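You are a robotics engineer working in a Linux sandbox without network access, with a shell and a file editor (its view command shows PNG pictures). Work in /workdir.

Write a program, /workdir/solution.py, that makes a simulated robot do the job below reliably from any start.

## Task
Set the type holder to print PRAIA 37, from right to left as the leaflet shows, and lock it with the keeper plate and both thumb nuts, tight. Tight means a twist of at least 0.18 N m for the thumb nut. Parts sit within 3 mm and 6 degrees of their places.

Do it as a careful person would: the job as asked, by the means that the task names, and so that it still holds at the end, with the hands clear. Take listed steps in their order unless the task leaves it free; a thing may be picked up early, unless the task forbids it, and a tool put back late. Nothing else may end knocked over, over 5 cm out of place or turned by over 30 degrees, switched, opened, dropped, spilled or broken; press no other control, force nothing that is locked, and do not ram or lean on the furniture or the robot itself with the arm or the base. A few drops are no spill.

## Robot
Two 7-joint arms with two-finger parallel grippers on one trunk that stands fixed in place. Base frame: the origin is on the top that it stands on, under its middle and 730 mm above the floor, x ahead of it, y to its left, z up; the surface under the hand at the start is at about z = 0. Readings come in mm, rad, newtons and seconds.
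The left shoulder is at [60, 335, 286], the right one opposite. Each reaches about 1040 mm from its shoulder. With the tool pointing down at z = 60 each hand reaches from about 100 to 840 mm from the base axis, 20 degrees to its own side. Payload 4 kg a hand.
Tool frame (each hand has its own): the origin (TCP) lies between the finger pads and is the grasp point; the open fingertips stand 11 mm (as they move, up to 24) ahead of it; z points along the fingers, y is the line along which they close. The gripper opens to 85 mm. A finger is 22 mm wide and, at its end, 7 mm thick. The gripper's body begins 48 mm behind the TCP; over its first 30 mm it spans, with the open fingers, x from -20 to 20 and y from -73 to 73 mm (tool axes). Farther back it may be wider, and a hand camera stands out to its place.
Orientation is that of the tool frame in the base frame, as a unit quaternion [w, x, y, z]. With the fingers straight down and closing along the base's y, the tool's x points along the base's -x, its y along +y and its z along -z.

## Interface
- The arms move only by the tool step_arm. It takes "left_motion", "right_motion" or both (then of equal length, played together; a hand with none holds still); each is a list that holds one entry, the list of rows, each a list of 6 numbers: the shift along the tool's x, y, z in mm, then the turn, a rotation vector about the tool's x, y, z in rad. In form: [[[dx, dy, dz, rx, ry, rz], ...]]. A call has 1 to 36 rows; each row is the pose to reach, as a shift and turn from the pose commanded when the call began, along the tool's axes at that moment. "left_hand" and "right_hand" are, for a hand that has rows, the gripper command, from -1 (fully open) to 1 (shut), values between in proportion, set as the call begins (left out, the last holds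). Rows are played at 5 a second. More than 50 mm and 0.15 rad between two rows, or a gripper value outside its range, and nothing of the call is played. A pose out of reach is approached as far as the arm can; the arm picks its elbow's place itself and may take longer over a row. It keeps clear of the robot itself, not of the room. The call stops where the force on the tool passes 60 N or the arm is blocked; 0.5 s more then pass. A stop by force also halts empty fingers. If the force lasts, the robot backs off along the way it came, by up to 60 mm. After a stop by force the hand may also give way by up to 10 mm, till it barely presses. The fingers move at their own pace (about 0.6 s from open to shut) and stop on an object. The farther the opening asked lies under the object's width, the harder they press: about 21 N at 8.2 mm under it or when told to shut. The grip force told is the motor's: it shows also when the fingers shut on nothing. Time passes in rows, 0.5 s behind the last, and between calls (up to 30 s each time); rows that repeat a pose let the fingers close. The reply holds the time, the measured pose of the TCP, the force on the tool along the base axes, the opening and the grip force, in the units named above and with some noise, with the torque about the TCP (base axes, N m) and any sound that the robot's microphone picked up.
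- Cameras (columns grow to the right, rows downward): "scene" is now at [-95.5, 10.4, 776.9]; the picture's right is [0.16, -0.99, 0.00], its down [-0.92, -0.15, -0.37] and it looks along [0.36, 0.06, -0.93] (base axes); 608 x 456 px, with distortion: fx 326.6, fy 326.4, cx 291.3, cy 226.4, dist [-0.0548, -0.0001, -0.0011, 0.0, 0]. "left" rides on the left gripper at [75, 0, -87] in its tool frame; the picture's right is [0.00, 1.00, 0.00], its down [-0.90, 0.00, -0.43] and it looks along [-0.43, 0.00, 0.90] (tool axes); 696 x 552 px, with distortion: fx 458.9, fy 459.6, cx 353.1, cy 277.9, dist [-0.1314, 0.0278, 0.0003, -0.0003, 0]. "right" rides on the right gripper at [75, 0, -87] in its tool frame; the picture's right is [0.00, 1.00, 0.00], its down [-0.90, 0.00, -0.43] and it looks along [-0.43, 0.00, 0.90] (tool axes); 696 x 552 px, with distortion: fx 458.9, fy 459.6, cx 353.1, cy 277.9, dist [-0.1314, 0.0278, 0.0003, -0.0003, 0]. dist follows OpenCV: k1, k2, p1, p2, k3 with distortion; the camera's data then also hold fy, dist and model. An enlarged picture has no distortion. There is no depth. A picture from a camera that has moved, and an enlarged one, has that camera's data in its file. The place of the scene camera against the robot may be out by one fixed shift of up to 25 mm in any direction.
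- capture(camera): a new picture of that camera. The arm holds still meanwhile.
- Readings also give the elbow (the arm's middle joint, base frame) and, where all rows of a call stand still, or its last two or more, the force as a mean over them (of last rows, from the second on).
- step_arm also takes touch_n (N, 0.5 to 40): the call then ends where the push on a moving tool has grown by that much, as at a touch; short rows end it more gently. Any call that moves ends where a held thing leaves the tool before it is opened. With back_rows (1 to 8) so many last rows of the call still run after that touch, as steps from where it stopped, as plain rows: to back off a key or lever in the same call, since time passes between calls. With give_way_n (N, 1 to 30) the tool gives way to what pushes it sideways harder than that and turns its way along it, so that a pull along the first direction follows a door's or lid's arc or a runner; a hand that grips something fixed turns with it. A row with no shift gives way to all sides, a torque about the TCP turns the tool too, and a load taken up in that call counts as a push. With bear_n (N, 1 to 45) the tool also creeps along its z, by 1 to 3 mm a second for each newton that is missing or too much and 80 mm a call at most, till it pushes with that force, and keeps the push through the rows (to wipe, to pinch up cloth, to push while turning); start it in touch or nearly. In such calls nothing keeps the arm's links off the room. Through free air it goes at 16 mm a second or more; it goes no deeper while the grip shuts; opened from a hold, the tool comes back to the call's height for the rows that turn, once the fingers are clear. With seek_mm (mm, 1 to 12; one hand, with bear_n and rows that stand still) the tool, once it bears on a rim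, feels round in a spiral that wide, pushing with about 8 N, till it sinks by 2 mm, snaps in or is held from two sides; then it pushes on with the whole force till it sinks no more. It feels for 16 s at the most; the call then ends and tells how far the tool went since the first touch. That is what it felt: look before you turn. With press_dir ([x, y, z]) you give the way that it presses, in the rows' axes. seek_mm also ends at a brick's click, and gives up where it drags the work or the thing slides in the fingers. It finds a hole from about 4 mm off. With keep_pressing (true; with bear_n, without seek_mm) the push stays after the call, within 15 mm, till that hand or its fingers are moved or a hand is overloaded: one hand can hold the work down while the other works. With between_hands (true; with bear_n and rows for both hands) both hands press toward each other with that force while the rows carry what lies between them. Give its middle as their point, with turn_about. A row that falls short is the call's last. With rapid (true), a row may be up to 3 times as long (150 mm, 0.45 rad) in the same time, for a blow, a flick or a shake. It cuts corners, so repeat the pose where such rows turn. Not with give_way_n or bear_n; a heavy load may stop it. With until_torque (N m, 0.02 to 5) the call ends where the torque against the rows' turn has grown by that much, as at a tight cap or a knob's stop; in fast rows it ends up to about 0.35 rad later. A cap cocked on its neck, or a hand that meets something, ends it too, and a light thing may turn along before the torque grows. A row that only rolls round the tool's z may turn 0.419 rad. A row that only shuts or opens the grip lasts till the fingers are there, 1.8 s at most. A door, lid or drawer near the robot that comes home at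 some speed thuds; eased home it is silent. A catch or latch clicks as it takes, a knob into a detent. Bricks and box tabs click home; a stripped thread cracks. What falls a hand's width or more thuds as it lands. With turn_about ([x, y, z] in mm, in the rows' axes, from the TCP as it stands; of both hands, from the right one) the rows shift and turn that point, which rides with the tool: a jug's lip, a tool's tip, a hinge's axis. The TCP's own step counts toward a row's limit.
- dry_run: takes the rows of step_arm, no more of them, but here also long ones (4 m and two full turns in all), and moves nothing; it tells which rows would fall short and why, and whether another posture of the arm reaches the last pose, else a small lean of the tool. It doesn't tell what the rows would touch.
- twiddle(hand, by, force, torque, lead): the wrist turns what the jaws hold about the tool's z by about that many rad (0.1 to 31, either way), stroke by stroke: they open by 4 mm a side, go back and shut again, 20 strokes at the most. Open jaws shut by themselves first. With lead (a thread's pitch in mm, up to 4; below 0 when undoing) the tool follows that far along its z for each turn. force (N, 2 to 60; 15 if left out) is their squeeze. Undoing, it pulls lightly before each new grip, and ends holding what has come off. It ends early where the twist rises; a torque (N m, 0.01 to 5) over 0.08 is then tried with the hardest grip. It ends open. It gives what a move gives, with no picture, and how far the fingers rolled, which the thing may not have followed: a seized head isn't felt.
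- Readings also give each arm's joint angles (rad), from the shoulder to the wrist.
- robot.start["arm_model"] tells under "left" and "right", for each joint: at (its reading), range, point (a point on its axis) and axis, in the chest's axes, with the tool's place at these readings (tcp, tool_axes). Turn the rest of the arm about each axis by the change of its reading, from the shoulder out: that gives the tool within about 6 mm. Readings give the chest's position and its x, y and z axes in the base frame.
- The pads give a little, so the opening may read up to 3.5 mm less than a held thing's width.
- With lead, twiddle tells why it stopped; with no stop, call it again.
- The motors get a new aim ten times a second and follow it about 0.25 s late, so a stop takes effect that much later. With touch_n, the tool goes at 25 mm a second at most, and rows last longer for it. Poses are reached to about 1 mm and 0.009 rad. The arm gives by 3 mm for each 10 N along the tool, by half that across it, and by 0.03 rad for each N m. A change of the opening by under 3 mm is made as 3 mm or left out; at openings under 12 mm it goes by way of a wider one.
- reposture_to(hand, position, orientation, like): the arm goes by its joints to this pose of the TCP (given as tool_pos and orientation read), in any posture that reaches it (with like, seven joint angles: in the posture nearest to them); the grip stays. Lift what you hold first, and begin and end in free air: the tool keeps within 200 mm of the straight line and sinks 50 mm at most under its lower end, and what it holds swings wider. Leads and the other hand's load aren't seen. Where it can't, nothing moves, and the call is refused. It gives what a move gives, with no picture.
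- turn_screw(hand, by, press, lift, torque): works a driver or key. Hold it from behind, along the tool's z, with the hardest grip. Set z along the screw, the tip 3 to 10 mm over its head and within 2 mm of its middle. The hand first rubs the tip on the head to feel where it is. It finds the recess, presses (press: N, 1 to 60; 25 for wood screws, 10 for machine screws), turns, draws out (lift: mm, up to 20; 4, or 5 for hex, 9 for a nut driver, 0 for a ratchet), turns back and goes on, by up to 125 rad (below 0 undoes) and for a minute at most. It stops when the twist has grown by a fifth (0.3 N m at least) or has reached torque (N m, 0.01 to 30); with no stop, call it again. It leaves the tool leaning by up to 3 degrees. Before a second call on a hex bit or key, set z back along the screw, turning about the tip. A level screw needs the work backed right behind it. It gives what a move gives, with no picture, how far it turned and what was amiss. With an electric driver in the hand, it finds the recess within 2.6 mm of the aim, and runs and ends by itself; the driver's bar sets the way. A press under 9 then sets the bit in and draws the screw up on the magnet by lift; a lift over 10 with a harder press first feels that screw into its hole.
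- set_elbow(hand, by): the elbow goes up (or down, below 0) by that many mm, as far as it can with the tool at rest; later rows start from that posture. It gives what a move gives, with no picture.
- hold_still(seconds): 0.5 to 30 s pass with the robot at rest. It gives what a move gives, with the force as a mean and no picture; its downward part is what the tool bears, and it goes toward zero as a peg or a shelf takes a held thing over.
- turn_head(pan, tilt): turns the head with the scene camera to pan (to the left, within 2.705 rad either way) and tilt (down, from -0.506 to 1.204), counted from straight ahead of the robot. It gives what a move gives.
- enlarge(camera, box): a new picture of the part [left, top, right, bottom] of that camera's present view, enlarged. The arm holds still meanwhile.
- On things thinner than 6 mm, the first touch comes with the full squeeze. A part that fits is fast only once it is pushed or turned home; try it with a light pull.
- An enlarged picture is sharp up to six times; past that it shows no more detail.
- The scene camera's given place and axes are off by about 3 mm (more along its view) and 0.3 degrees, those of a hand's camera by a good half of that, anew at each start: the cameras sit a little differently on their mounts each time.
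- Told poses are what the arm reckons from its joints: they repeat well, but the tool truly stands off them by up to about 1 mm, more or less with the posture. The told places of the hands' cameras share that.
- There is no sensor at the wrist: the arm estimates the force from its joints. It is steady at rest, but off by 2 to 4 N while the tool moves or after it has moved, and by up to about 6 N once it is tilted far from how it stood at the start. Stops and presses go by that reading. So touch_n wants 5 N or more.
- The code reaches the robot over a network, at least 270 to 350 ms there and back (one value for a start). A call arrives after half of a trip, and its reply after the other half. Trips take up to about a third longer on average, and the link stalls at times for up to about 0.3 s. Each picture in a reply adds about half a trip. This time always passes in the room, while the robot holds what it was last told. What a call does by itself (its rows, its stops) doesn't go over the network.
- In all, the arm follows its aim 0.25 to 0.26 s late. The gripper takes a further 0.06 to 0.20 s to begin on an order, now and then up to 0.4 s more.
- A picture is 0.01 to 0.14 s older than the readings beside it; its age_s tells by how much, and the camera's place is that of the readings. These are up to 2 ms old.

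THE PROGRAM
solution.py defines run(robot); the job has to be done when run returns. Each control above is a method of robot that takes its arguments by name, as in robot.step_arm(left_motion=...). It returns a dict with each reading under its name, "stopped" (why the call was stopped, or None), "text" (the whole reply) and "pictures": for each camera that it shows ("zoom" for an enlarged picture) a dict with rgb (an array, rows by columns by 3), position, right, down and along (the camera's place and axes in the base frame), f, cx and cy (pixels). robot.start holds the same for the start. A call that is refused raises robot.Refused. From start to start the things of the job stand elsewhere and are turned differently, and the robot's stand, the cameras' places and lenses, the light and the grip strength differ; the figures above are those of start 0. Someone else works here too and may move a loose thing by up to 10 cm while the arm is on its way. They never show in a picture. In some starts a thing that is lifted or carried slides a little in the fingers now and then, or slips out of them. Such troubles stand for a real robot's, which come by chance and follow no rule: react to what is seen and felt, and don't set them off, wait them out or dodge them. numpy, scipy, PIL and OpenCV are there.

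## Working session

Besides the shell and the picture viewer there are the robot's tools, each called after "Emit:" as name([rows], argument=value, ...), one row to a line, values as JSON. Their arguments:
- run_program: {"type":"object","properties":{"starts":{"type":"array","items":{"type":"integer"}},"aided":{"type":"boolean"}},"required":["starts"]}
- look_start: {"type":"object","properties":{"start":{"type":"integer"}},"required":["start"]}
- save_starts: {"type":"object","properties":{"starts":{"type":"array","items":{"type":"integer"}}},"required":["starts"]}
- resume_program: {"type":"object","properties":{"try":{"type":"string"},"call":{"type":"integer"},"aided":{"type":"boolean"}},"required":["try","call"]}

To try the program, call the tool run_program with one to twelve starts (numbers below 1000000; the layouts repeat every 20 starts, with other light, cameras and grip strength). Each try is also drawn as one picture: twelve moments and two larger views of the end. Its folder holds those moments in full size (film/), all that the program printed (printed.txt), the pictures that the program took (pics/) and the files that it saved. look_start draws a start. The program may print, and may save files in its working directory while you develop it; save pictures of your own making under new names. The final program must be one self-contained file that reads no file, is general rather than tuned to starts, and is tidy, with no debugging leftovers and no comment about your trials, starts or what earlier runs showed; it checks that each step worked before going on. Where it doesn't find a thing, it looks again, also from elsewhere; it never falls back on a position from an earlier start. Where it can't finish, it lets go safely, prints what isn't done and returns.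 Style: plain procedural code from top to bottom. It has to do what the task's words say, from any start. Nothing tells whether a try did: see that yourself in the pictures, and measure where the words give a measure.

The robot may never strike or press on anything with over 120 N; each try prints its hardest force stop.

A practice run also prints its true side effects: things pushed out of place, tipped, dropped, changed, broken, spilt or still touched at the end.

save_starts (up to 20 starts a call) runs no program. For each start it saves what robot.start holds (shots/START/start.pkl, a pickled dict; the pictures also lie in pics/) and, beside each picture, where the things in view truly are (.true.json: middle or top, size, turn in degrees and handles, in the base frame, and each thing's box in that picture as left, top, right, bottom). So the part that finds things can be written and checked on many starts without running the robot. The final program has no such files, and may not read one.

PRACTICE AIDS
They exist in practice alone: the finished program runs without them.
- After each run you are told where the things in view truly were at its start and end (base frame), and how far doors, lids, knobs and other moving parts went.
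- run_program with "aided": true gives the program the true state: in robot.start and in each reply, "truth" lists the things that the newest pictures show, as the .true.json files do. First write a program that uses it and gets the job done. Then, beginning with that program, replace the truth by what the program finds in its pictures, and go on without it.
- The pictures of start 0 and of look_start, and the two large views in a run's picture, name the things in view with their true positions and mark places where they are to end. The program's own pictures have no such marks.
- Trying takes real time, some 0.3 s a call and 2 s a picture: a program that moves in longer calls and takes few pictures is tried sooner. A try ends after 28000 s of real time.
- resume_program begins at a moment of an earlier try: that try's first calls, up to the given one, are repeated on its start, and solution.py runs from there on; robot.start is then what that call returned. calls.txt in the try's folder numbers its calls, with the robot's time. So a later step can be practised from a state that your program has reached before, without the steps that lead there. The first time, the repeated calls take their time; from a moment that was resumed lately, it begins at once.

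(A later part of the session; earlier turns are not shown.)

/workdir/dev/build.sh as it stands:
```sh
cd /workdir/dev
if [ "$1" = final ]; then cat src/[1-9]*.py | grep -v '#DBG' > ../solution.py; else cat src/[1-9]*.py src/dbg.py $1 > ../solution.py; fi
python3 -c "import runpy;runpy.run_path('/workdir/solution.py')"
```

```bash
cd /workdir && cat dev/src/5_grasp.py dev/src/6_job.py
```

```text
# ---------------------------------------------------------------------------------------------
# Choosing a grip and picking a part up
# ---------------------------------------------------------------------------------------------

def grip(width, lowest, heading, along=0.0, lean=0.0):
    """A grip across a width, with the fingertips that high over the part's underside.

    Its "hold" is the tool's pose in the part's frame.
    """
    height = lowest + 6 * np.cos(lean) + 11 * abs(np.sin(lean))
    hold = frame(along, 0, height, heading) @ DOWN @ rigid(ANY, (0, lean, 0)) @ frame(z=6 - fingertip(width))
    return {"hold": hold, "width": width, "opening": width + 9, "lean": lean}


def setting_grips(name, beside):
    """The grips with which a part can be set. The fingers must not overlap a slug's neighbour."""
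    if name == "plate":
        return [grip(2 * PLATE_Y, 1.5, heading) for heading in (0, np.pi)]
    if name == "nut":
        return [grip(2 * NUT_RADIUS, 10.5, heading) for heading in np.arange(10) * np.pi / 5]
    along = WIDTHS[name] / 2 - 12.3 if beside else 0.0
    return [grip(2 * BODY_Y, FOOT_TOP + 3, heading, along) for heading in (0, np.pi)]


def moving_grips(name):
    """The grips, also leaning ones, with which a part can be moved to a better place."""
    leans = (0, 0.15, -0.15, 0.3, -0.3, 0.45, -0.45)
    if name == "plate":
        return [grip(2 * PLATE_Y, 1.5, heading, along, lean)
                for heading in (0, np.pi) for along in (0, 12, -12) for lean in leans[:3]]
    if name == "nut":
        return [grip(2 * NUT_RADIUS, NUT_COLLAR, k * np.pi / 5, 0, lean) for k in range(10) for lean in leans]
    return [grip(WIDTHS[name] if k % 2 else 2 * BODY_Y, FOOT_TOP + 2, k * np.pi / 2, 0, lean)
            for k in range(4) for lean in leans]


def twins(name):
    """The turns after which a part looks the same."""
    count = {"I": 2, "plate": 2, "nut": 10}.get(name, 1)
    return [frame(yaw=2 * np.pi * k / count) for k in range(count)]


def viewpoint(name, tool):
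    """From where the hand looks at a part that it is about to grip, or has let go."""
    return tool @ (frame(x=-25, z=-85) if name == "plate" else frame(x=-20, z=-48))


def grip_cost(hand, name, tool, opening, tree):
    """The lower the better, for ease of reach and room round the hand; infinite where it can't be."""
    cost = max(strain(hand, tool), strain(hand, viewpoint(name, tool)))
    if cost == np.inf:
        return cost
    points = apply(tool, hand_points(opening))
    room = clearance(tree, points, 12.0)
    return cost + (12 - room) / 4 if room > 3.2 and points[:, 2].min() > 0.5 else np.inf


def pick_options(w, thing, pose, grips, tree):
    """The ways to pick a part up from a pose, best first."""
    options = []
    for hand, choice in product(SIDES, grips):
        tool = pose @ choice["hold"]
        cost = grip_cost(hand, thing["name"], tool, choice["opening"], tree)
        cost += 2 * abs(choice["lean"]) + 0.5 * (hand not in w["working"])
        cost += sum(penalty for h, failed, penalty in w["failures"]
                    if h == hand and apart(failed, tool) < 8 and norm(rotvec_of(inv(failed) @ tool)) < 0.12)
        if cost < 9:
            options.append({**choice, "hand": hand, "tool": tool, "cost": cost, "thing": thing})
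    return sorted(options, key=lambda option: option["cost"])


def plan_direct(w, thing, pose, place, grips, tree):
    """The best way to take a part from a pose straight to its place in the holder, or None."""
    plans = []
    for option, twin in product(pick_options(w, thing, pose, grips, tree), twins(thing["name"])):
        tool = w["holder"]["pose"] @ place @ twin @ option["hold"]
        cost = option["cost"] + strain(option["hand"], tool)
        if thing["name"] == "nut":
            cost += abs(polar(option["hand"], tool)[3])
        if cost < np.inf:
            plans.append({**option, "cost": cost, "place": place @ twin})
    return min(plans, key=lambda plan: plan["cost"], default=None)


def free_spot(w, thing, hand, hold, opening, place, grips):
    """A pose on the bare table where a part held so can be put down and then be gripped well."""
    tree = obstacles(w, thing)
    spots = w["table"][::7]
    spots = spots[(spots[:, 0] > 140) & (spots[:, 0] < 460) & (abs(spots[:, 1]) < 260)]
    merit = np.minimum(tree.query(spots)[0], 90) - 0.08 * norm(spots - thing["pose"][:3, 3], axis=1)
    yaws = yaw_of(thing["pose"]) + np.radians(sorted(range(-180, 180, 30), key=abs))
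    for enough, spot, yaw in product((0.8, 3), spots[np.argsort(-merit)[:80:2]], yaws):
        pose = frame(*spot[:2], 0, yaw)
        if (grip_cost(hand, thing["name"], pose @ hold, opening, tree) < enough
                and clearance(tree, apply(pose, points_of(thing["name"])), 12.0) >= 12):
            onward = plan_direct(w, thing, pose, place, grips, tree)
            if onward and onward["cost"] < enough + 0.8:
                return pose
    return None


def plan_pick(w, name, place, grips):
    """How to pick up a loose part: for its place if that can be done, else for a free spot."""
    things = [thing for thing in w["things"] if thing["name"] == name and thing["state"] == "loose"]
    plans = [plan_direct(w, thing, thing["pose"], place, grips, obstacles(w, thing)) for thing in things]
    if any(plans):
        return min(filter(None, plans), key=lambda plan: plan["cost"])
    for thing in things:
        for option in pick_options(w, thing, thing["pose"], moving_grips(name), obstacles(w, thing))[:6]:
            if free_spot(w, thing, option["hand"], option["hold"], option["opening"], place, grips) is not None:
                return {**option, "place": None}
    return None


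def look_at(w, hand, thing, radius=12):
    """Measure a standing part with the hand camera; None if it isn't where it was thought to be."""
    name, pic = thing["name"], capture(w, hand)
    if name != "plate":
        pic = enlarge(w, pic, apply(thing["pose"], 16 * UP), radius + 16)
    return measure(pic, name, thing["pose"], radius, STANDING, covers=set_covers(w, thing))


def holding(w, plan):
    return -4.5 < w["now"][plan["hand"] + "_opening"] - plan["width"] < 2.5


def pick(w, plan):
    """Look at the part from close by, grip it and lift it; true if it is in the fingers."""
    hand, thing = plan["hand"], plan["thing"]
    name, view = thing["name"], viewpoint(thing["name"], plan["tool"])
    log(f"pick {name} {hand} cost {plan['cost']:.2f} lean {plan['lean']} direct {plan['place'] is not None} polar {polar(hand, plan['tool']).round(2).tolist()}")  #DBG
    take_turn(w, hand)
    if not can_reach(w, hand, route(w, hand, view) + [plan["tool"]]):
        w["failures"].append((hand, plan["tool"], np.inf))
        return False
    arrived = travel(w, hand, view, 85 if name == "plate" else plan["opening"])
    pose = look_at(w, hand, thing) if arrived else None
    if pose is None:
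        w["failures"].append((hand, plan["tool"], 3))
        w["mapped"] = False
        return False
    turned = abs(wrap(yaw_of(pose) - yaw_of(thing["pose"]))) > 0.35
    thing["pose"] = levelled(pose)
    if turned:
        return False
    tool = thing["pose"] @ plan["hold"]
    over = frame(z=boxes_of(name)[0][1][2] + 8 - apply(tool, fingertip(plan["width"]) * UP)[2] + pose[2, 3]) @ tool
    if (move(w, hand, [frame(z=45) @ tool, over], 15, plan["opening"])
            and move(w, hand, [tool], 5, touch_n=8)):
        set_jaws(w, hand, 0)
        if holding(w, plan):
            thing.update(state="held", in_hand=inv(tool_pose(w, hand)) @ thing["pose"])
            thing["in_hand"][1, 3] = 0
            rise(w, hand, 30)
            return True
        set_jaws(w, hand, plan["opening"])
    rise(w, hand, 45)
    w["failures"].append((hand, plan["tool"], 3))
    w["mapped"] = False
    return False


def check_hold(w, plan, pic):
    """Measure how the part sits in the fingers; false if it is gone or can't be made out."""
    thing = plan["thing"]
    if not holding(w, plan):
        return False
    name, guess = thing["name"], pic["tool"] @ thing["in_hand"]
    if name == "plate":
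        pose, share = fit_edges(pic, name, guess, IN_FINGERS, 4.0)
        log(f"   held plate share {share:.2f}")  #DBG
    else:
        pic = enlarge(w, pic, apply(guess, 16 * UP), 24)
        pose = measure(pic, name, guess, 6, IN_FINGERS, np.radians([-4, 0, 4]))
    if pose is None:
        return False
    log(f"   in hand change {show(inv(guess) @ pose)} opening {w['now'][plan['hand'] + '_opening']}")  #DBG
    thing["in_hand"] = inv(pic["tool"]) @ pose
    return True


def let_go(w, plan, state):
    """Open the fingers and draw back to where the part can be looked at."""
    hand, thing = plan["hand"], plan["thing"]
    thing.update(state=state, pose=levelled(tool_pose(w, hand) @ thing["in_hand"]))
    set_jaws(w, hand, plan["opening"])
    tool = w["aim"][hand]
    move(w, hand, [frame(z=30) @ tool, viewpoint(thing["name"], tool)], 15)


def put_down(w, plan, place, grips):
    """Stand the held part on a free spot of the table, to be gripped anew."""
    hand, thing = plan["hand"], plan["thing"]
    spot = free_spot(w, thing, hand, inv(thing["in_hand"]), plan["opening"], place, grips)
    spot = thing["pose"] if spot is None else spot
    log(f"put down at {show(spot)}")  #DBG
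    travel(w, hand, frame(z=40) @ spot @ inv(thing["in_hand"]))
    check_hold(w, plan, capture(w, hand))
    if not holding(w, plan):
        return
    move(w, hand, [frame(z=8) @ spot @ inv(thing["in_hand"])], 10)
    move(w, hand, [frame(z=-1.2) @ spot @ inv(thing["in_hand"])], 2, free=False, touch_n=7)
    let_go(w, plan, "loose")
    thing["pose"] = spot


# ---------------------------------------------------------------------------------------------
# Setting the parts
# ---------------------------------------------------------------------------------------------

def see_holder(w, pic, guess, spread):
    """The holder's pose in a hand camera's picture, or None if it isn't near the guess."""
    covers = set_covers(w) + [(pic["tool"] @ t["in_hand"], (np.array(low) - 2, np.array(high) + 2))
                              for t in w["things"] if t["state"] == "held" for low, high in boxes_of(t["name"])]
    pose, share = fit_edges(pic, "holder", guess, spread, 3.0, covers)
    log(f"   holder share {share:.2f} {show(pose)}")  #DBG
    return pose if share > 0.55 else None


def bring_over(w, plan, lookout, hover):
    """Carry the part to hover over the holder, measuring the holder on the way and then the part.

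    Gives the holder's pose, or None if the part was lost or the holder isn't where it was.
    """
    hand, thing, holder = plan["hand"], plan["thing"], w["holder"]["pose"]
    if not travel(w, hand, holder @ lookout @ inv(thing["in_hand"])):
        return None
    holder = see_holder(w, capture(w, hand), holder, STANDING)
    if holder is None:
        return None
    shift_holder(w, holder)
    if not move(w, hand, [holder @ hover @ inv(thing["in_hand"])], 20):
        return None
    pic = capture(w, hand)
    see_holder(w, pic, holder, (0.2, 0.2, 0.2, 0.002, 0.002, 0.002))  #DBG
    return holder if check_hold(w, plan, pic) else None


def guide(w, plan, holder, places, pace, **options):
    """Move the held part through poses given in the holder's frame."""
    hold = inv(plan["thing"]["in_hand"])
    done = move(w, plan["hand"], [holder @ place @ hold for place in places], pace, **options)
    log(f"      part at {show(reached(w, plan, holder))} for {show(places[-1])}")  #DBG
    return done


def reached(w, plan, holder):
    """Where the held part is in the holder's frame, by the arm's reading."""
    return inv(holder) @ tool_pose(w, plan["hand"]) @ plan["thing"]["in_hand"]


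def ease_down(w, plan, holder, place, depth, wiggles):
    """Lower the held part to that height over its place, wiggling it if it is caught on the way."""
    target = frame(z=depth) @ place
    for size in (0.6, 1.0, 1.5, None):
        guide(w, plan, holder, [target], 1.5, free=False, touch_n=7)
        height = (reached(w, plan, holder) - place)[2, 3]
        if height < depth + 1.2 or size is None or not holding(w, plan):
            break
        pressed = frame(z=max(height - 2, depth)) @ place
        guide(w, plan, holder, [pressed @ frame(*size * np.array(v)) for v in wiggles] + [pressed], 0.8, free=False)
    return holding(w, plan) and height < depth + 1.2


def camera_side(plan):
    """Toward which end of the holder the hand camera stands when the part is set."""
    return np.sign((plan["place"] @ plan["hold"])[0, 0])


def set_slug(w, plan, slack, last):
    """Lower a slug beside its place, which is slack away from the pocket's far end at the least."""
    place = plan["place"]
    aside = frame(x=-4) @ place
    lookout = frame(x=30 * camera_side(plan) - place[0, 3], z=42) @ place
    holder = bring_over(w, plan, lookout, frame(z=32) @ aside)
    if holder is None:
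        return False
    rim = HOLDER_TOP - POCKET_FLOOR
    entry = frame(x=-min(slack / 2, 2.0)) @ place
    if not guide(w, plan, holder, [frame(z=29) @ aside, frame(z=rim + 3) @ aside, frame(z=rim + 2) @ entry], 5, touch_n=8):
        return False
    if not ease_down(w, plan, holder, entry, 0.3, [(0, 1, 0, 0), (-0.5, -1, 0, 0), (0.5, 0, 0, 0)]):
        return False
    if not last:
        guide(w, plan, holder, [frame(x=0.5, z=0.2) @ place], 1.0, free=False)
    let_go(w, plan, "set")
    return verify(w, plan, holder)


def verify(w, plan, holder):
    thing = plan["thing"]
    thing["pose"] = holder @ plan["place"]
    pose = look_at(w, plan["hand"], thing, 5)
    if pose is None:
        return False
    log(f"   VERIFY {thing['name']} {show(inv(holder) @ pose)} wanted {show(plan['place'])}")  #DBG
    thing["pose"] = w["holder"]["pose"] @ inv(holder) @ pose
    return True


def set_plate(w, plan):
    place = plan["place"]
    holder = bring_over(w, plan, frame(30 * camera_side(plan), -50, 42) @ place, frame(z=32) @ place)
    if holder is None:
        return False
    guide(w, plan, holder, [frame(z=STUD_TOP - HOLDER_TOP + 2.5) @ place], 3)
    wiggles = [(0, 1, 0, 0), (1, 0, 0, 0), (0, -1, 0, 0), (-1, 0, 0, 0), (0, 0, 0, 0.012), (0, 0, 0, -0.012)]
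    if not ease_down(w, plan, holder, place, 0.0, wiggles):
        return False
    let_go(w, plan, "set")
    return verify(w, plan, holder) or True


def set_nut(w, plan):
    place, hand = plan["place"], plan["hand"]
    back = frame(*-25 * (place @ plan["hold"])[:2, 0], 30)
    holder = bring_over(w, plan, back @ place, frame(z=24) @ place)
    if holder is None:
        return False
    guide(w, plan, holder, [frame(z=18.5) @ place], 3)
    guide(w, plan, holder, [frame(z=10) @ place], 1, free=False, touch_n=6)
    enlarge(w, capture(w, hand), apply(holder @ place, 24 * UP), 30)
    for _ in range(6):
        reply = w["robot"].twiddle(hand=hand, by=31, force=20, torque=TWIST, lead=PITCH)
        w["now"].update(reply)
        w["aim"][hand] = tool_pose(w, hand)
        log_move(w, hand, [w["aim"][hand]], {"twiddle": 1}, reply)  #DBG
        log(f"      part at {show(reached(w, plan, holder))}")  #DBG
        pic = enlarge(w, capture(w, hand), apply(tool_pose(w, hand) @ plan["thing"]["in_hand"], 12 * UP), 30)
        pose = measure(pic, "nut", tool_pose(w, hand) @ plan["thing"]["in_hand"], 6, IN_FINGERS)
        if pose is not None:
            log(f"   nut {show(inv(holder) @ pose)}")
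        if reply["stopped"]:
            break
    let_go(w, plan, "set")
    return verify(w, plan, holder) or True


def install(w, name, place, beside, set_part):
    grips = setting_grips(name, beside)
    for _ in range(6):
        if not w["mapped"]:
            w["mapped"] = survey(w)
        plan = plan_pick(w, name, place, grips)
        if plan is None:
            w["mapped"] = False
        elif plan["hand"] not in w["calibrated"]:
            w["mapped"] = calibrate(w, plan["hand"])
        elif pick(w, plan):
            if plan["place"] is None:
                put_down(w, plan, place, grips)
            elif set_part(plan):
                return plan["thing"]
            else:
                raise RuntimeError("not set")
    raise RuntimeError("no tries left")


def run(robot):
    holder = {"name": "holder", "pose": frame(), "state": "set"}
    w = {"robot": robot, "now": dict(robot.start), "holder": holder, "things": [holder], "failures": [],
         "clutter": robot_points(), "working": set(SIDES), "calibrated": set(), "mapped": False,
         "correction": {camera: np.eye(4) for camera in ("scene", *SIDES)}, "mounts": {hand: [] for hand in SIDES}}
    w["aim"] = {hand: tool_pose(w, hand) for hand in SIDES}
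    robot.turn_head(pan=0.0, tilt=1.1)
    for text, left, right in POCKETS:
        for k, name in enumerate(text):
            place = frame(right - WIDTHS[name] / 2, 0, POCKET_FLOOR)
            slug = install(w, name, place, k > 0, lambda plan: set_slug(w, plan, right - WIDTHS[name] - left, k == len(text) - 1))
            right = (inv(holder["pose"]) @ slug["pose"])[0, 3] - WIDTHS[name] / 2
    install(w, "plate", frame(z=HOLDER_TOP), False, lambda plan: set_plate(w, plan))
    for x in (STUD_X, -STUD_X):
        install(w, "nut", frame(x, 0, HOLDER_TOP + PLATE_TOP), False, lambda plan: set_nut(w, plan))
    for hand in SIDES:
        park(w, hand)
```

```bash
cd /workdir && bash dev/build.sh && wc solution.py
```

```text
 1195  7261 56431 solution.py
```

Emit:
run_program(starts=[0], aided=true)

```text
start 0: the program crashed; ended at 71 s after 75 calls; force stops 0; side effects: none; picture: runs/007_start0/film.png
truly, at the start (base frame, mm): type holder middle [431.0, 2.0, 23.0], turned -87.0 degrees; letter p slug middle [170.0, 152.0, 12.0], turned -177.0 degrees; letter r slug middle [301.0, -128.0, 12.0], turned 174.0 degrees; letter a slug middle [296.0, -185.0, 12.0], turned 140.0 degrees; letter i slug middle [188.0, -228.0, 12.0], turned 156.0 degrees; letter a slug middle [152.0, 269.0, 12.0], turned -125.0 degrees; figure three slug middle [320.0, 243.0, 12.0], turned 1.0 degrees; figure seven slug middle [272.0, 237.0, 12.0], turned 172.0 degrees; keeper plate middle [194.0, 21.0, 4.0], turned -158.0 degrees; thumb nut middle [442.0, -166.0, 8.0], turned 79.0 degrees; thumb nut middle [369.0, -243.0, 8.0], turned -50.0 degrees; heel tip middle [360.0, -418.0, 135.0], turned -90.0 degrees; heel lift middle [360.0, -418.0, 126.0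], turned -90.0 degrees; heel trim middle [360.0, -418.0, 118.0], turned -90.0 degrees; cracked heel block middle [360.0, -418.0, 101.0], turned -90.0 degrees; heel leaflet middle [629.0, -248.0, 133.0], turned -90.0 degrees
truly, at the end (base frame, mm): type holder middle [431.0, 2.0, 23.0], turned -87.0 degrees; letter p slug middle [170.0, 152.0, 12.0], turned -177.0 degrees; letter r slug middle [301.0, -128.0, 12.0], turned 174.0 degrees; letter a slug middle [296.0, -185.0, 12.0], turned 140.0 degrees; letter i slug middle [188.0, -228.0, 12.0], turned 156.0 degrees; letter a slug middle [152.0, 269.0, 12.0], turned -125.0 degrees; figure three slug middle [320.0, 243.0, 12.0], turned 1.0 degrees; figure seven slug middle [272.0, 237.0, 12.0], turned 172.0 degrees; keeper plate middle [194.0, 21.0, 4.0], turned -158.0 degrees; thumb nut middle [442.0, -166.0, 8.0], turned 79.0 degrees; thumb nut middle [369.0, -243.0, 8.0], turned -50.0 degrees; lasted sandal middle [360.0, -508.0, 74.0], turned -90.0 degrees; scrap tray middle [320.0, -745.0, 15.0], turned -90.0 degrees; heel tip middle [360.0, -418.0, 135.0], turned -90.0 degrees; heel lift middle [360.0, -418.0, 126.0], turned -90.0 degrees; heel trim middle [360.0, -418.0, 118.0], turned -90.0 degrees
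. -202.] L score 0.95 share 0.83 [339.86 -201.69 0.48 | -0.0 0.1 -90.10]
   spot [ 340. -346.] L score 0.66 share 0.30 [346.97 -348.49 -0.04 | -0.0 -0.0 13.55]
   spot [ 310. -324.] 4 score 0.64 share 0.27 [320.24 -335.88 0.05 | -0.0 0.0 171.84]
   spot [ 312. -350.] L score 0.68 share 0.24 [304.57 -360.36 -0.01 | 0.0 -0.0 -78.53]
   spot [148. 260.] A score 0.90 share 0.89 [152.51 262.30 -0.43 | 0.2 0.1 -124.93]
   spot [270. 228.] 7 score 0.87 share 0.95 [272.59 230.31 0.17 | 0.0 -0.0 172.11]
   spot [ 330. -328.] 4 score 0.64 share 0.20 [320.60 -336.03 0.04 | -0.0 -0.0 151.52]
   spot [ 396. -474.] L score 0.64 share 0.18 [391.09 -478.83 -0.01 | 0.0 -0.0 -161.71]
   spot [ 368. -248.] nut score 0.65 share 0.92 [369.97 -250.14 -0.65 | 0.0 0.1 -14.63]
   spot [ 440. -172.] nut score 0.65 share 0.26 [432.22 -170.02 -0.09 | -0.0 0.0 -15.35]
   spot [ 394. -396.] nut score 0.45 share 0.12 [393.75 -402.02 0.02 | 0.0 -0.0 0.78]
   spot [ 84. -24.] nut score 0.47 share 0.24 [83.16 -25.13 0.03 | 0.0 -0.0 -2.82]
   spot [82.  8.] nut score 0.46 share 0.25 [83.35 9.46 0.07 | -0.0 -0.0 2.61]
   spot [ 320. -394.] nut score 0.46 share 0.32 [311.98 -389.94 0.01 | -0.0 -0.0 -5.51]
   spot [ 468. -516.] nut score 0.48 share 0.21 [464.82 -525.43 -0.03 | 0.0 0.0 0.28]
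   spot [ 460. -496.] nut score 0.42 share 0.33 [464.08 -506.39 -0.09 | 0.0 -0.0 8.61]
   spot [ 440. -488.] nut score 0.40 share 0.21 [430.49 -486.25 -0.02 | 0.0 -0.0 12.08]
   spot [ 466. -620.] nut score 0.33 share 0.09 [471.53 -631.06 0.01 | -0.0 -0.0 19.96]
   spot [ 374. -394.] nut score 0.31 share 0.19 [387.15 -390.27 -0.11 | 0.0 0.0 -19.39]
   spot [ 616. -474.] nut score 0.45 share 0.14 [624.08 -468.14 0.02 | 0.0 -0.0 -19.47]
   spot [ 64. -26.] nut score 0.36 share 0.14 [77.41 -26.18 0.03 | -0.0 -0.0 17.13]
   spot [ 340. -392.] nut score 0.31 share 0.18 [347.50 -406.16 -0.16 | 0.0 0.0 -21.94]
   spot [ 422. -444.] nut score 0.43 share 0.24 [417.25 -446.94 -0.05 | 0.0 0.0 -16.60]
Traceback (most recent call last):
  File "solution.py", line 1172, in run
    slug = install(w, name, place, k > 0, lambda plan: set_slug(w, plan, right - WIDTHS[name] - left, k == len(text) - 1))
  File "solution.py", line 1159, in install
    raise RuntimeError("no tries left")
RuntimeError: no tries left
```

```bash
cd /workdir && head -50 runs/007_start0/printed.txt | cut -c1-220; ls runs/007_start0 runs/007_start0/pics | head -60
```

```text
      > t8.6 l n32 [] at [81.4, 639.6, 261.3] err [-0.5, 0.4, 1.3] F [0.6, 0.9, -2.1] o 85.3 j7 0.555  
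      > t15.8 r n32 [] at [81.6, -638.9, 260.1] err [-0.3, 0.3, 0.1] F [-1.4, 0.0, 1.4] o 85.3 j7 0.438  
   measure holder: holder score 0.87 share 0.99 [385.92 -7.58 15.58 | 0.1 0.2 -86.82] from guess [1.02 -12.07 15.58 | 0.1 0.2 0.18]
   measure plate: plate score 0.89 share 1.00 [195.54 14.81 0.62 | -0.0 -0.1 22.12] from guess [-84.46 14.81 0.62 | -0.0 -0.1 22.12]
   spot [ 296. -190.] A score 0.95 share 0.83 [295.95 -191.72 0.04 | -0.1 -0.0 139.86]
   spot [ 302. -132.] R score 0.92 share 0.81 [301.71 -135.05 -0.25 | 0.1 -0.0 173.57]
   spot [320. 236.] 3 score 0.91 share 0.90 [320.78 236.53 -0.37 | -0.0 -0.0 0.76]
   spot [400. 160.] 4 score 0.92 share 0.81 [400.60 157.73 0.23 | 0.1 -0.0 -89.94]
   spot [ 190. -232.] I score 0.96 share 0.78 [188.44 -234.37 -0.17 | 0.0 0.0 -24.67]
   spot [ 416. -462.] L score 0.67 share 0.20 [404.16 -460.10 -0.05 | 0.0 -0.0 146.75]
   spot [ 340. -202.] L score 0.96 share 0.82 [339.65 -201.56 0.69 | -0.1 0.1 -90.09]
   spot [ 340. -346.] L score 0.66 share 0.31 [346.87 -348.36 -0.11 | 0.0 -0.0 13.86]
   spot [ 310. -324.] 4 score 0.64 share 0.25 [319.97 -335.95 0.02 | -0.0 0.0 170.54]
   spot [148. 260.] A score 0.89 share 0.88 [152.49 262.27 -0.43 | 0.2 0.1 -124.93]
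   spot [ 312. -350.] L score 0.68 share 0.22 [304.55 -360.38 -0.02 | -0.0 -0.0 -77.79]
   spot [270. 228.] 7 score 0.87 share 0.94 [272.55 230.27 0.20 | 0.0 -0.0 172.17]
   spot [ 330. -328.] 4 score 0.64 share 0.21 [320.62 -336.34 0.01 | -0.0 -0.0 152.16]
   spot [ 368. -248.] nut score 0.65 share 0.91 [369.88 -250.07 -0.63 | 0.0 0.1 -14.57]
   spot [ 440. -172.] nut score 0.65 share 0.26 [432.03 -170.17 0.04 | 0.0 -0.0 -14.41]
   spot [ 394. -396.] nut score 0.45 share 0.10 [393.70 -401.94 0.04 | 0.0 -0.0 0.80]
   spot [ 84. -24.] nut score 0.47 share 0.24 [83.18 -25.01 0.04 | 0.0 -0.0 -2.30]
   spot [82.  8.] nut score 0.46 share 0.25 [83.36 9.47 0.05 | -0.0 -0.0 3.16]
   spot [ 320. -394.] nut score 0.46 share 0.28 [311.47 -389.93 0.09 | -0.0 0.0 -1.81]
   spot [ 468. -516.] nut score 0.48 share 0.24 [464.72 -525.41 -0.02 | 0.0 -0.0 0.42]
   spot [ 460. -496.] nut score 0.42 share 0.31 [464.09 -506.46 -0.13 | 0.0 -0.0 8.25]
   spot [ 440. -488.] nut score 0.40 share 0.20 [430.27 -486.29 0.02 | -0.0 -0.0 11.90]
   spot [ 616. -472.] nut score 0.45 share 0.15 [624.35 -467.74 0.03 | 0.0 -0.0 -16.14]
   spot [ 466. -620.] nut score 0.33 share 0.07 [471.51 -631.21 0.01 | -0.0 0.0 19.29]
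   spot [ 374. -394.] nut score 0.31 share 0.17 [387.52 -390.25 -0.05 | 0.0 0.0 -16.36]
   spot [ 420. -444.] nut score 0.43 share 0.27 [417.20 -446.88 -0.03 | -0.0 0.0 -16.36]
   spot [ 64. -26.] nut score 0.36 share 0.11 [77.20 -26.21 -0.02 | -0.0 -0.0 17.45]
   spot [ 340. -392.] nut score 0.31 share 0.24 [348.59 -406.13 -0.13 | 0.0 0.0 -19.32]
   measure holder: holder score 0.87 share 1.00 [385.89 -7.61 0.01 | 0.1 0.2 -86.81] from guess [1.05 0.40 0.01 | 0.1 0.2 0.19]
   measure plate: plate score 0.89 share 1.00 [195.57 14.83 0.66 | -0.0 -0.1 22.10] from guess [-84.43 14.83 0.66 | -0.0 -0.1 22.10]
   spot [ 296. -190.] A score 0.95 share 0.83 [295.92 -191.69 0.10 | -0.1 -0.0 139.93]
   spot [ 302. -132.] R score 0.92 share 0.81 [301.62 -135.02 -0.12 | 0.1 -0.0 173.69]
   spot [318. 236.] 3 score 0.89 share 0.88 [320.84 236.66 -0.34 | -0.0 -0.0 0.66]
   spot [398. 160.] 4 score 0.92 share 0.85 [400.50 157.88 0.36 | 0.0 -0.1 -89.92]
   spot [ 416. -462.] L score 0.66 share 0.20 [404.15 -460.05 0.04 | -0.0 -0.0 147.16]
   spot [ 188. -232.] I score 0.96 share 0.79 [188.39 -234.36 -0.14 | -0.0 0.0 155.46]
   spot [ 340. -202.] L score 0.96 share 0.81 [339.68 -201.58 0.62 | -0.1 0.1 -90.03]
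   spot [ 340. -346.] L score 0.65 share 0.28 [346.66 -348.44 0.09 | -0.0 -0.0 11.28]
   spot [ 310. -324.] 4 score 0.64 share 0.21 [320.03 -335.75 0.08 | -0.0 -0.0 171.42]
   spot [ 310. -350.] L score 0.68 share 0.31 [304.45 -360.23 0.07 | 0.0 -0.0 -80.09]
   spot [270. 228.] 7 score 0.88 share 0.93 [272.69 230.47 0.10 | 0.0 0.0 172.18]
   spot [148. 260.] A score 0.89 share 0.89 [152.47 262.26 -0.38 | 0.1 0.1 -124.94]
   spot [ 330. -328.] 4 score 0.64 share 0.23 [320.61 -336.25 0.01 | 0.0 -0.0 151.90]
   spot [ 368. -248.] nut score 0.65 share 0.91 [369.85 -250.06 -0.60 | 0.0 0.1 -14.39]
   spot [ 440. -172.] nut score 0.65 share 0.26 [432.12 -169.98 0.00 | 0.0 0.0 -15.43]
   spot [ 394. -398.] nut score 0.44 share 0.22 [393.11 -391.83 -0.07 | 0.0 0.0 -9.37]
runs/007_start0:
calls.txt
film
film.png
map_15.png
pics
printed.txt
solution.py

runs/007_start0/pics:
000_left.json
000_left.png
000_right.json
000_right.png
000_scene.json
000_scene.png
006_scene.json
006_scene.png
007_zoom.json
007_zoom.png
008_zoom.json
008_zoom.png
009_zoom.json
009_zoom.png
010_zoom.json
010_zoom.png
011_zoom.json
011_zoom.png
012_zoom.json
012_zoom.png
014_zoom.json
014_zoom.png
015_zoom.json
015_zoom.png
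016_zoom.json
016_zoom.png
017_zoom.json
017_zoom.png
018_zoom.json
018_zoom.png
019_scene.json
019_scene.png
020_zoom.json
020_zoom.png
021_zoom.json
021_zoom.png
022_zoom.json
022_zoom.png
023_zoom.json
023_zoom.png
024_zoom.json
024_zoom.png
025_zoom.json
025_zoom.png
027_zoom.json
027_zoom.png
028_zoom.json
028_zoom.png
029_zoom.json
029_zoom.png
```

View /workdir/runs/007_start0/pics/006_scene.png

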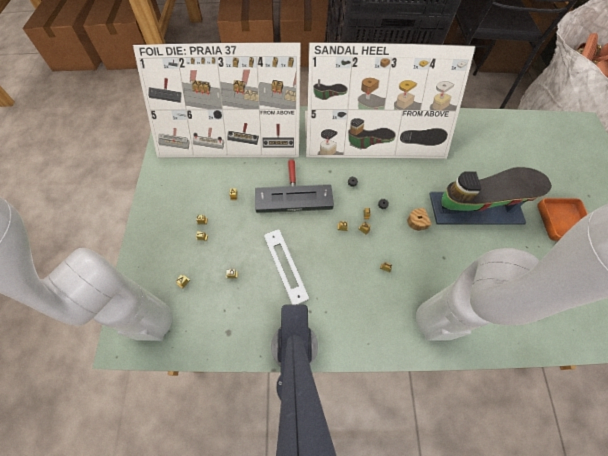

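```bash
cd /workdir && cat dev/vt.py dev/mont.py; python3 dev/mont.py dev/a.png 3 0.8 runs/007_start0/pics/00[7-9]_zoom.png runs/007_start0/pics/01[0-6]_zoom.png
```

```text
import glob,json,pickle,time
exec(''.join(open(f).read() for f in sorted(glob.glob('/workdir/dev/src/[1-9]*.py'))))
exec(open('/workdir/dev/src/dbg.py').read())
def loadraw(f):
    p=json.load(open(f+'.json'))
    p={k:(np.array(v) if isinstance(v,list) else v) for k,v in p.items()}
    p['rgb']=cv2.imread(f+'.png')[:,:,::-1].copy();return p
def mk(raw,corr=np.eye(4)): return picture({'correction':{'scene':corr}},'scene',raw)
def draw(pic,name,pose,im=None):
    if im is None: im=pic['rgb'][:,:,::-1].astype(np.uint8).copy()
    for u in project(pic,apply(pose,visible_edges(pic,name,edges_of(name),pose,())[:,:3])): cv2.circle(im,tuple(int(x*16) for x in u),16,(255,0,0),-1,cv2.LINE_AA,4)
    return im
NM={'letter p slug':'P','letter r slug':'R','letter a slug':'A','letter i slug':'I','figure three slug':'3','figure seven slug':'7','figure four slug':'4','letter l slug':'L','thumb nut':'nut','keeper plate':'plate','type holder':'holder'}
def truth(s):
    out=[]
    for t in json.load(open(f'/workdir/shots/{s%20}/pics/000_scene.true.json'))['things']:
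        if t['name'] in NM:
            T=frame(*t['centre'][:2],0,np.radians(t['yaw']))
            out.append((NM[t['name']],T@frame(y=-45.5) if 'holder' in t['name'] else T))
    return out
import sys,cv2,numpy as np
out=sys.argv[1];cols=int(sys.argv[2]);sc=float(sys.argv[3]);fs=sys.argv[4:]
ims=[cv2.imread(f) for f in fs]
ims=[cv2.resize(i,None,fx=sc,fy=sc,interpolation=cv2.INTER_AREA if sc<1 else cv2.INTER_CUBIC) for i in ims]
H=max(i.shape[0] for i in ims);W=max(i.shape[1] for i in ims)
rows=-(-len(ims)//cols)
M=np.zeros((rows*H,cols*W,3),np.uint8)
for k,i in enumerate(ims):
    y,x=k//cols*H,k%cols*W
    M[y:y+i.shape[0],x:x+i.shape[1]]=i
    cv2.putText(M,fs[k].split('/')[-1][:-4],(x+3,y+13),0,0.45,(0,0,255),1)
cv2.imwrite(out,M)
```

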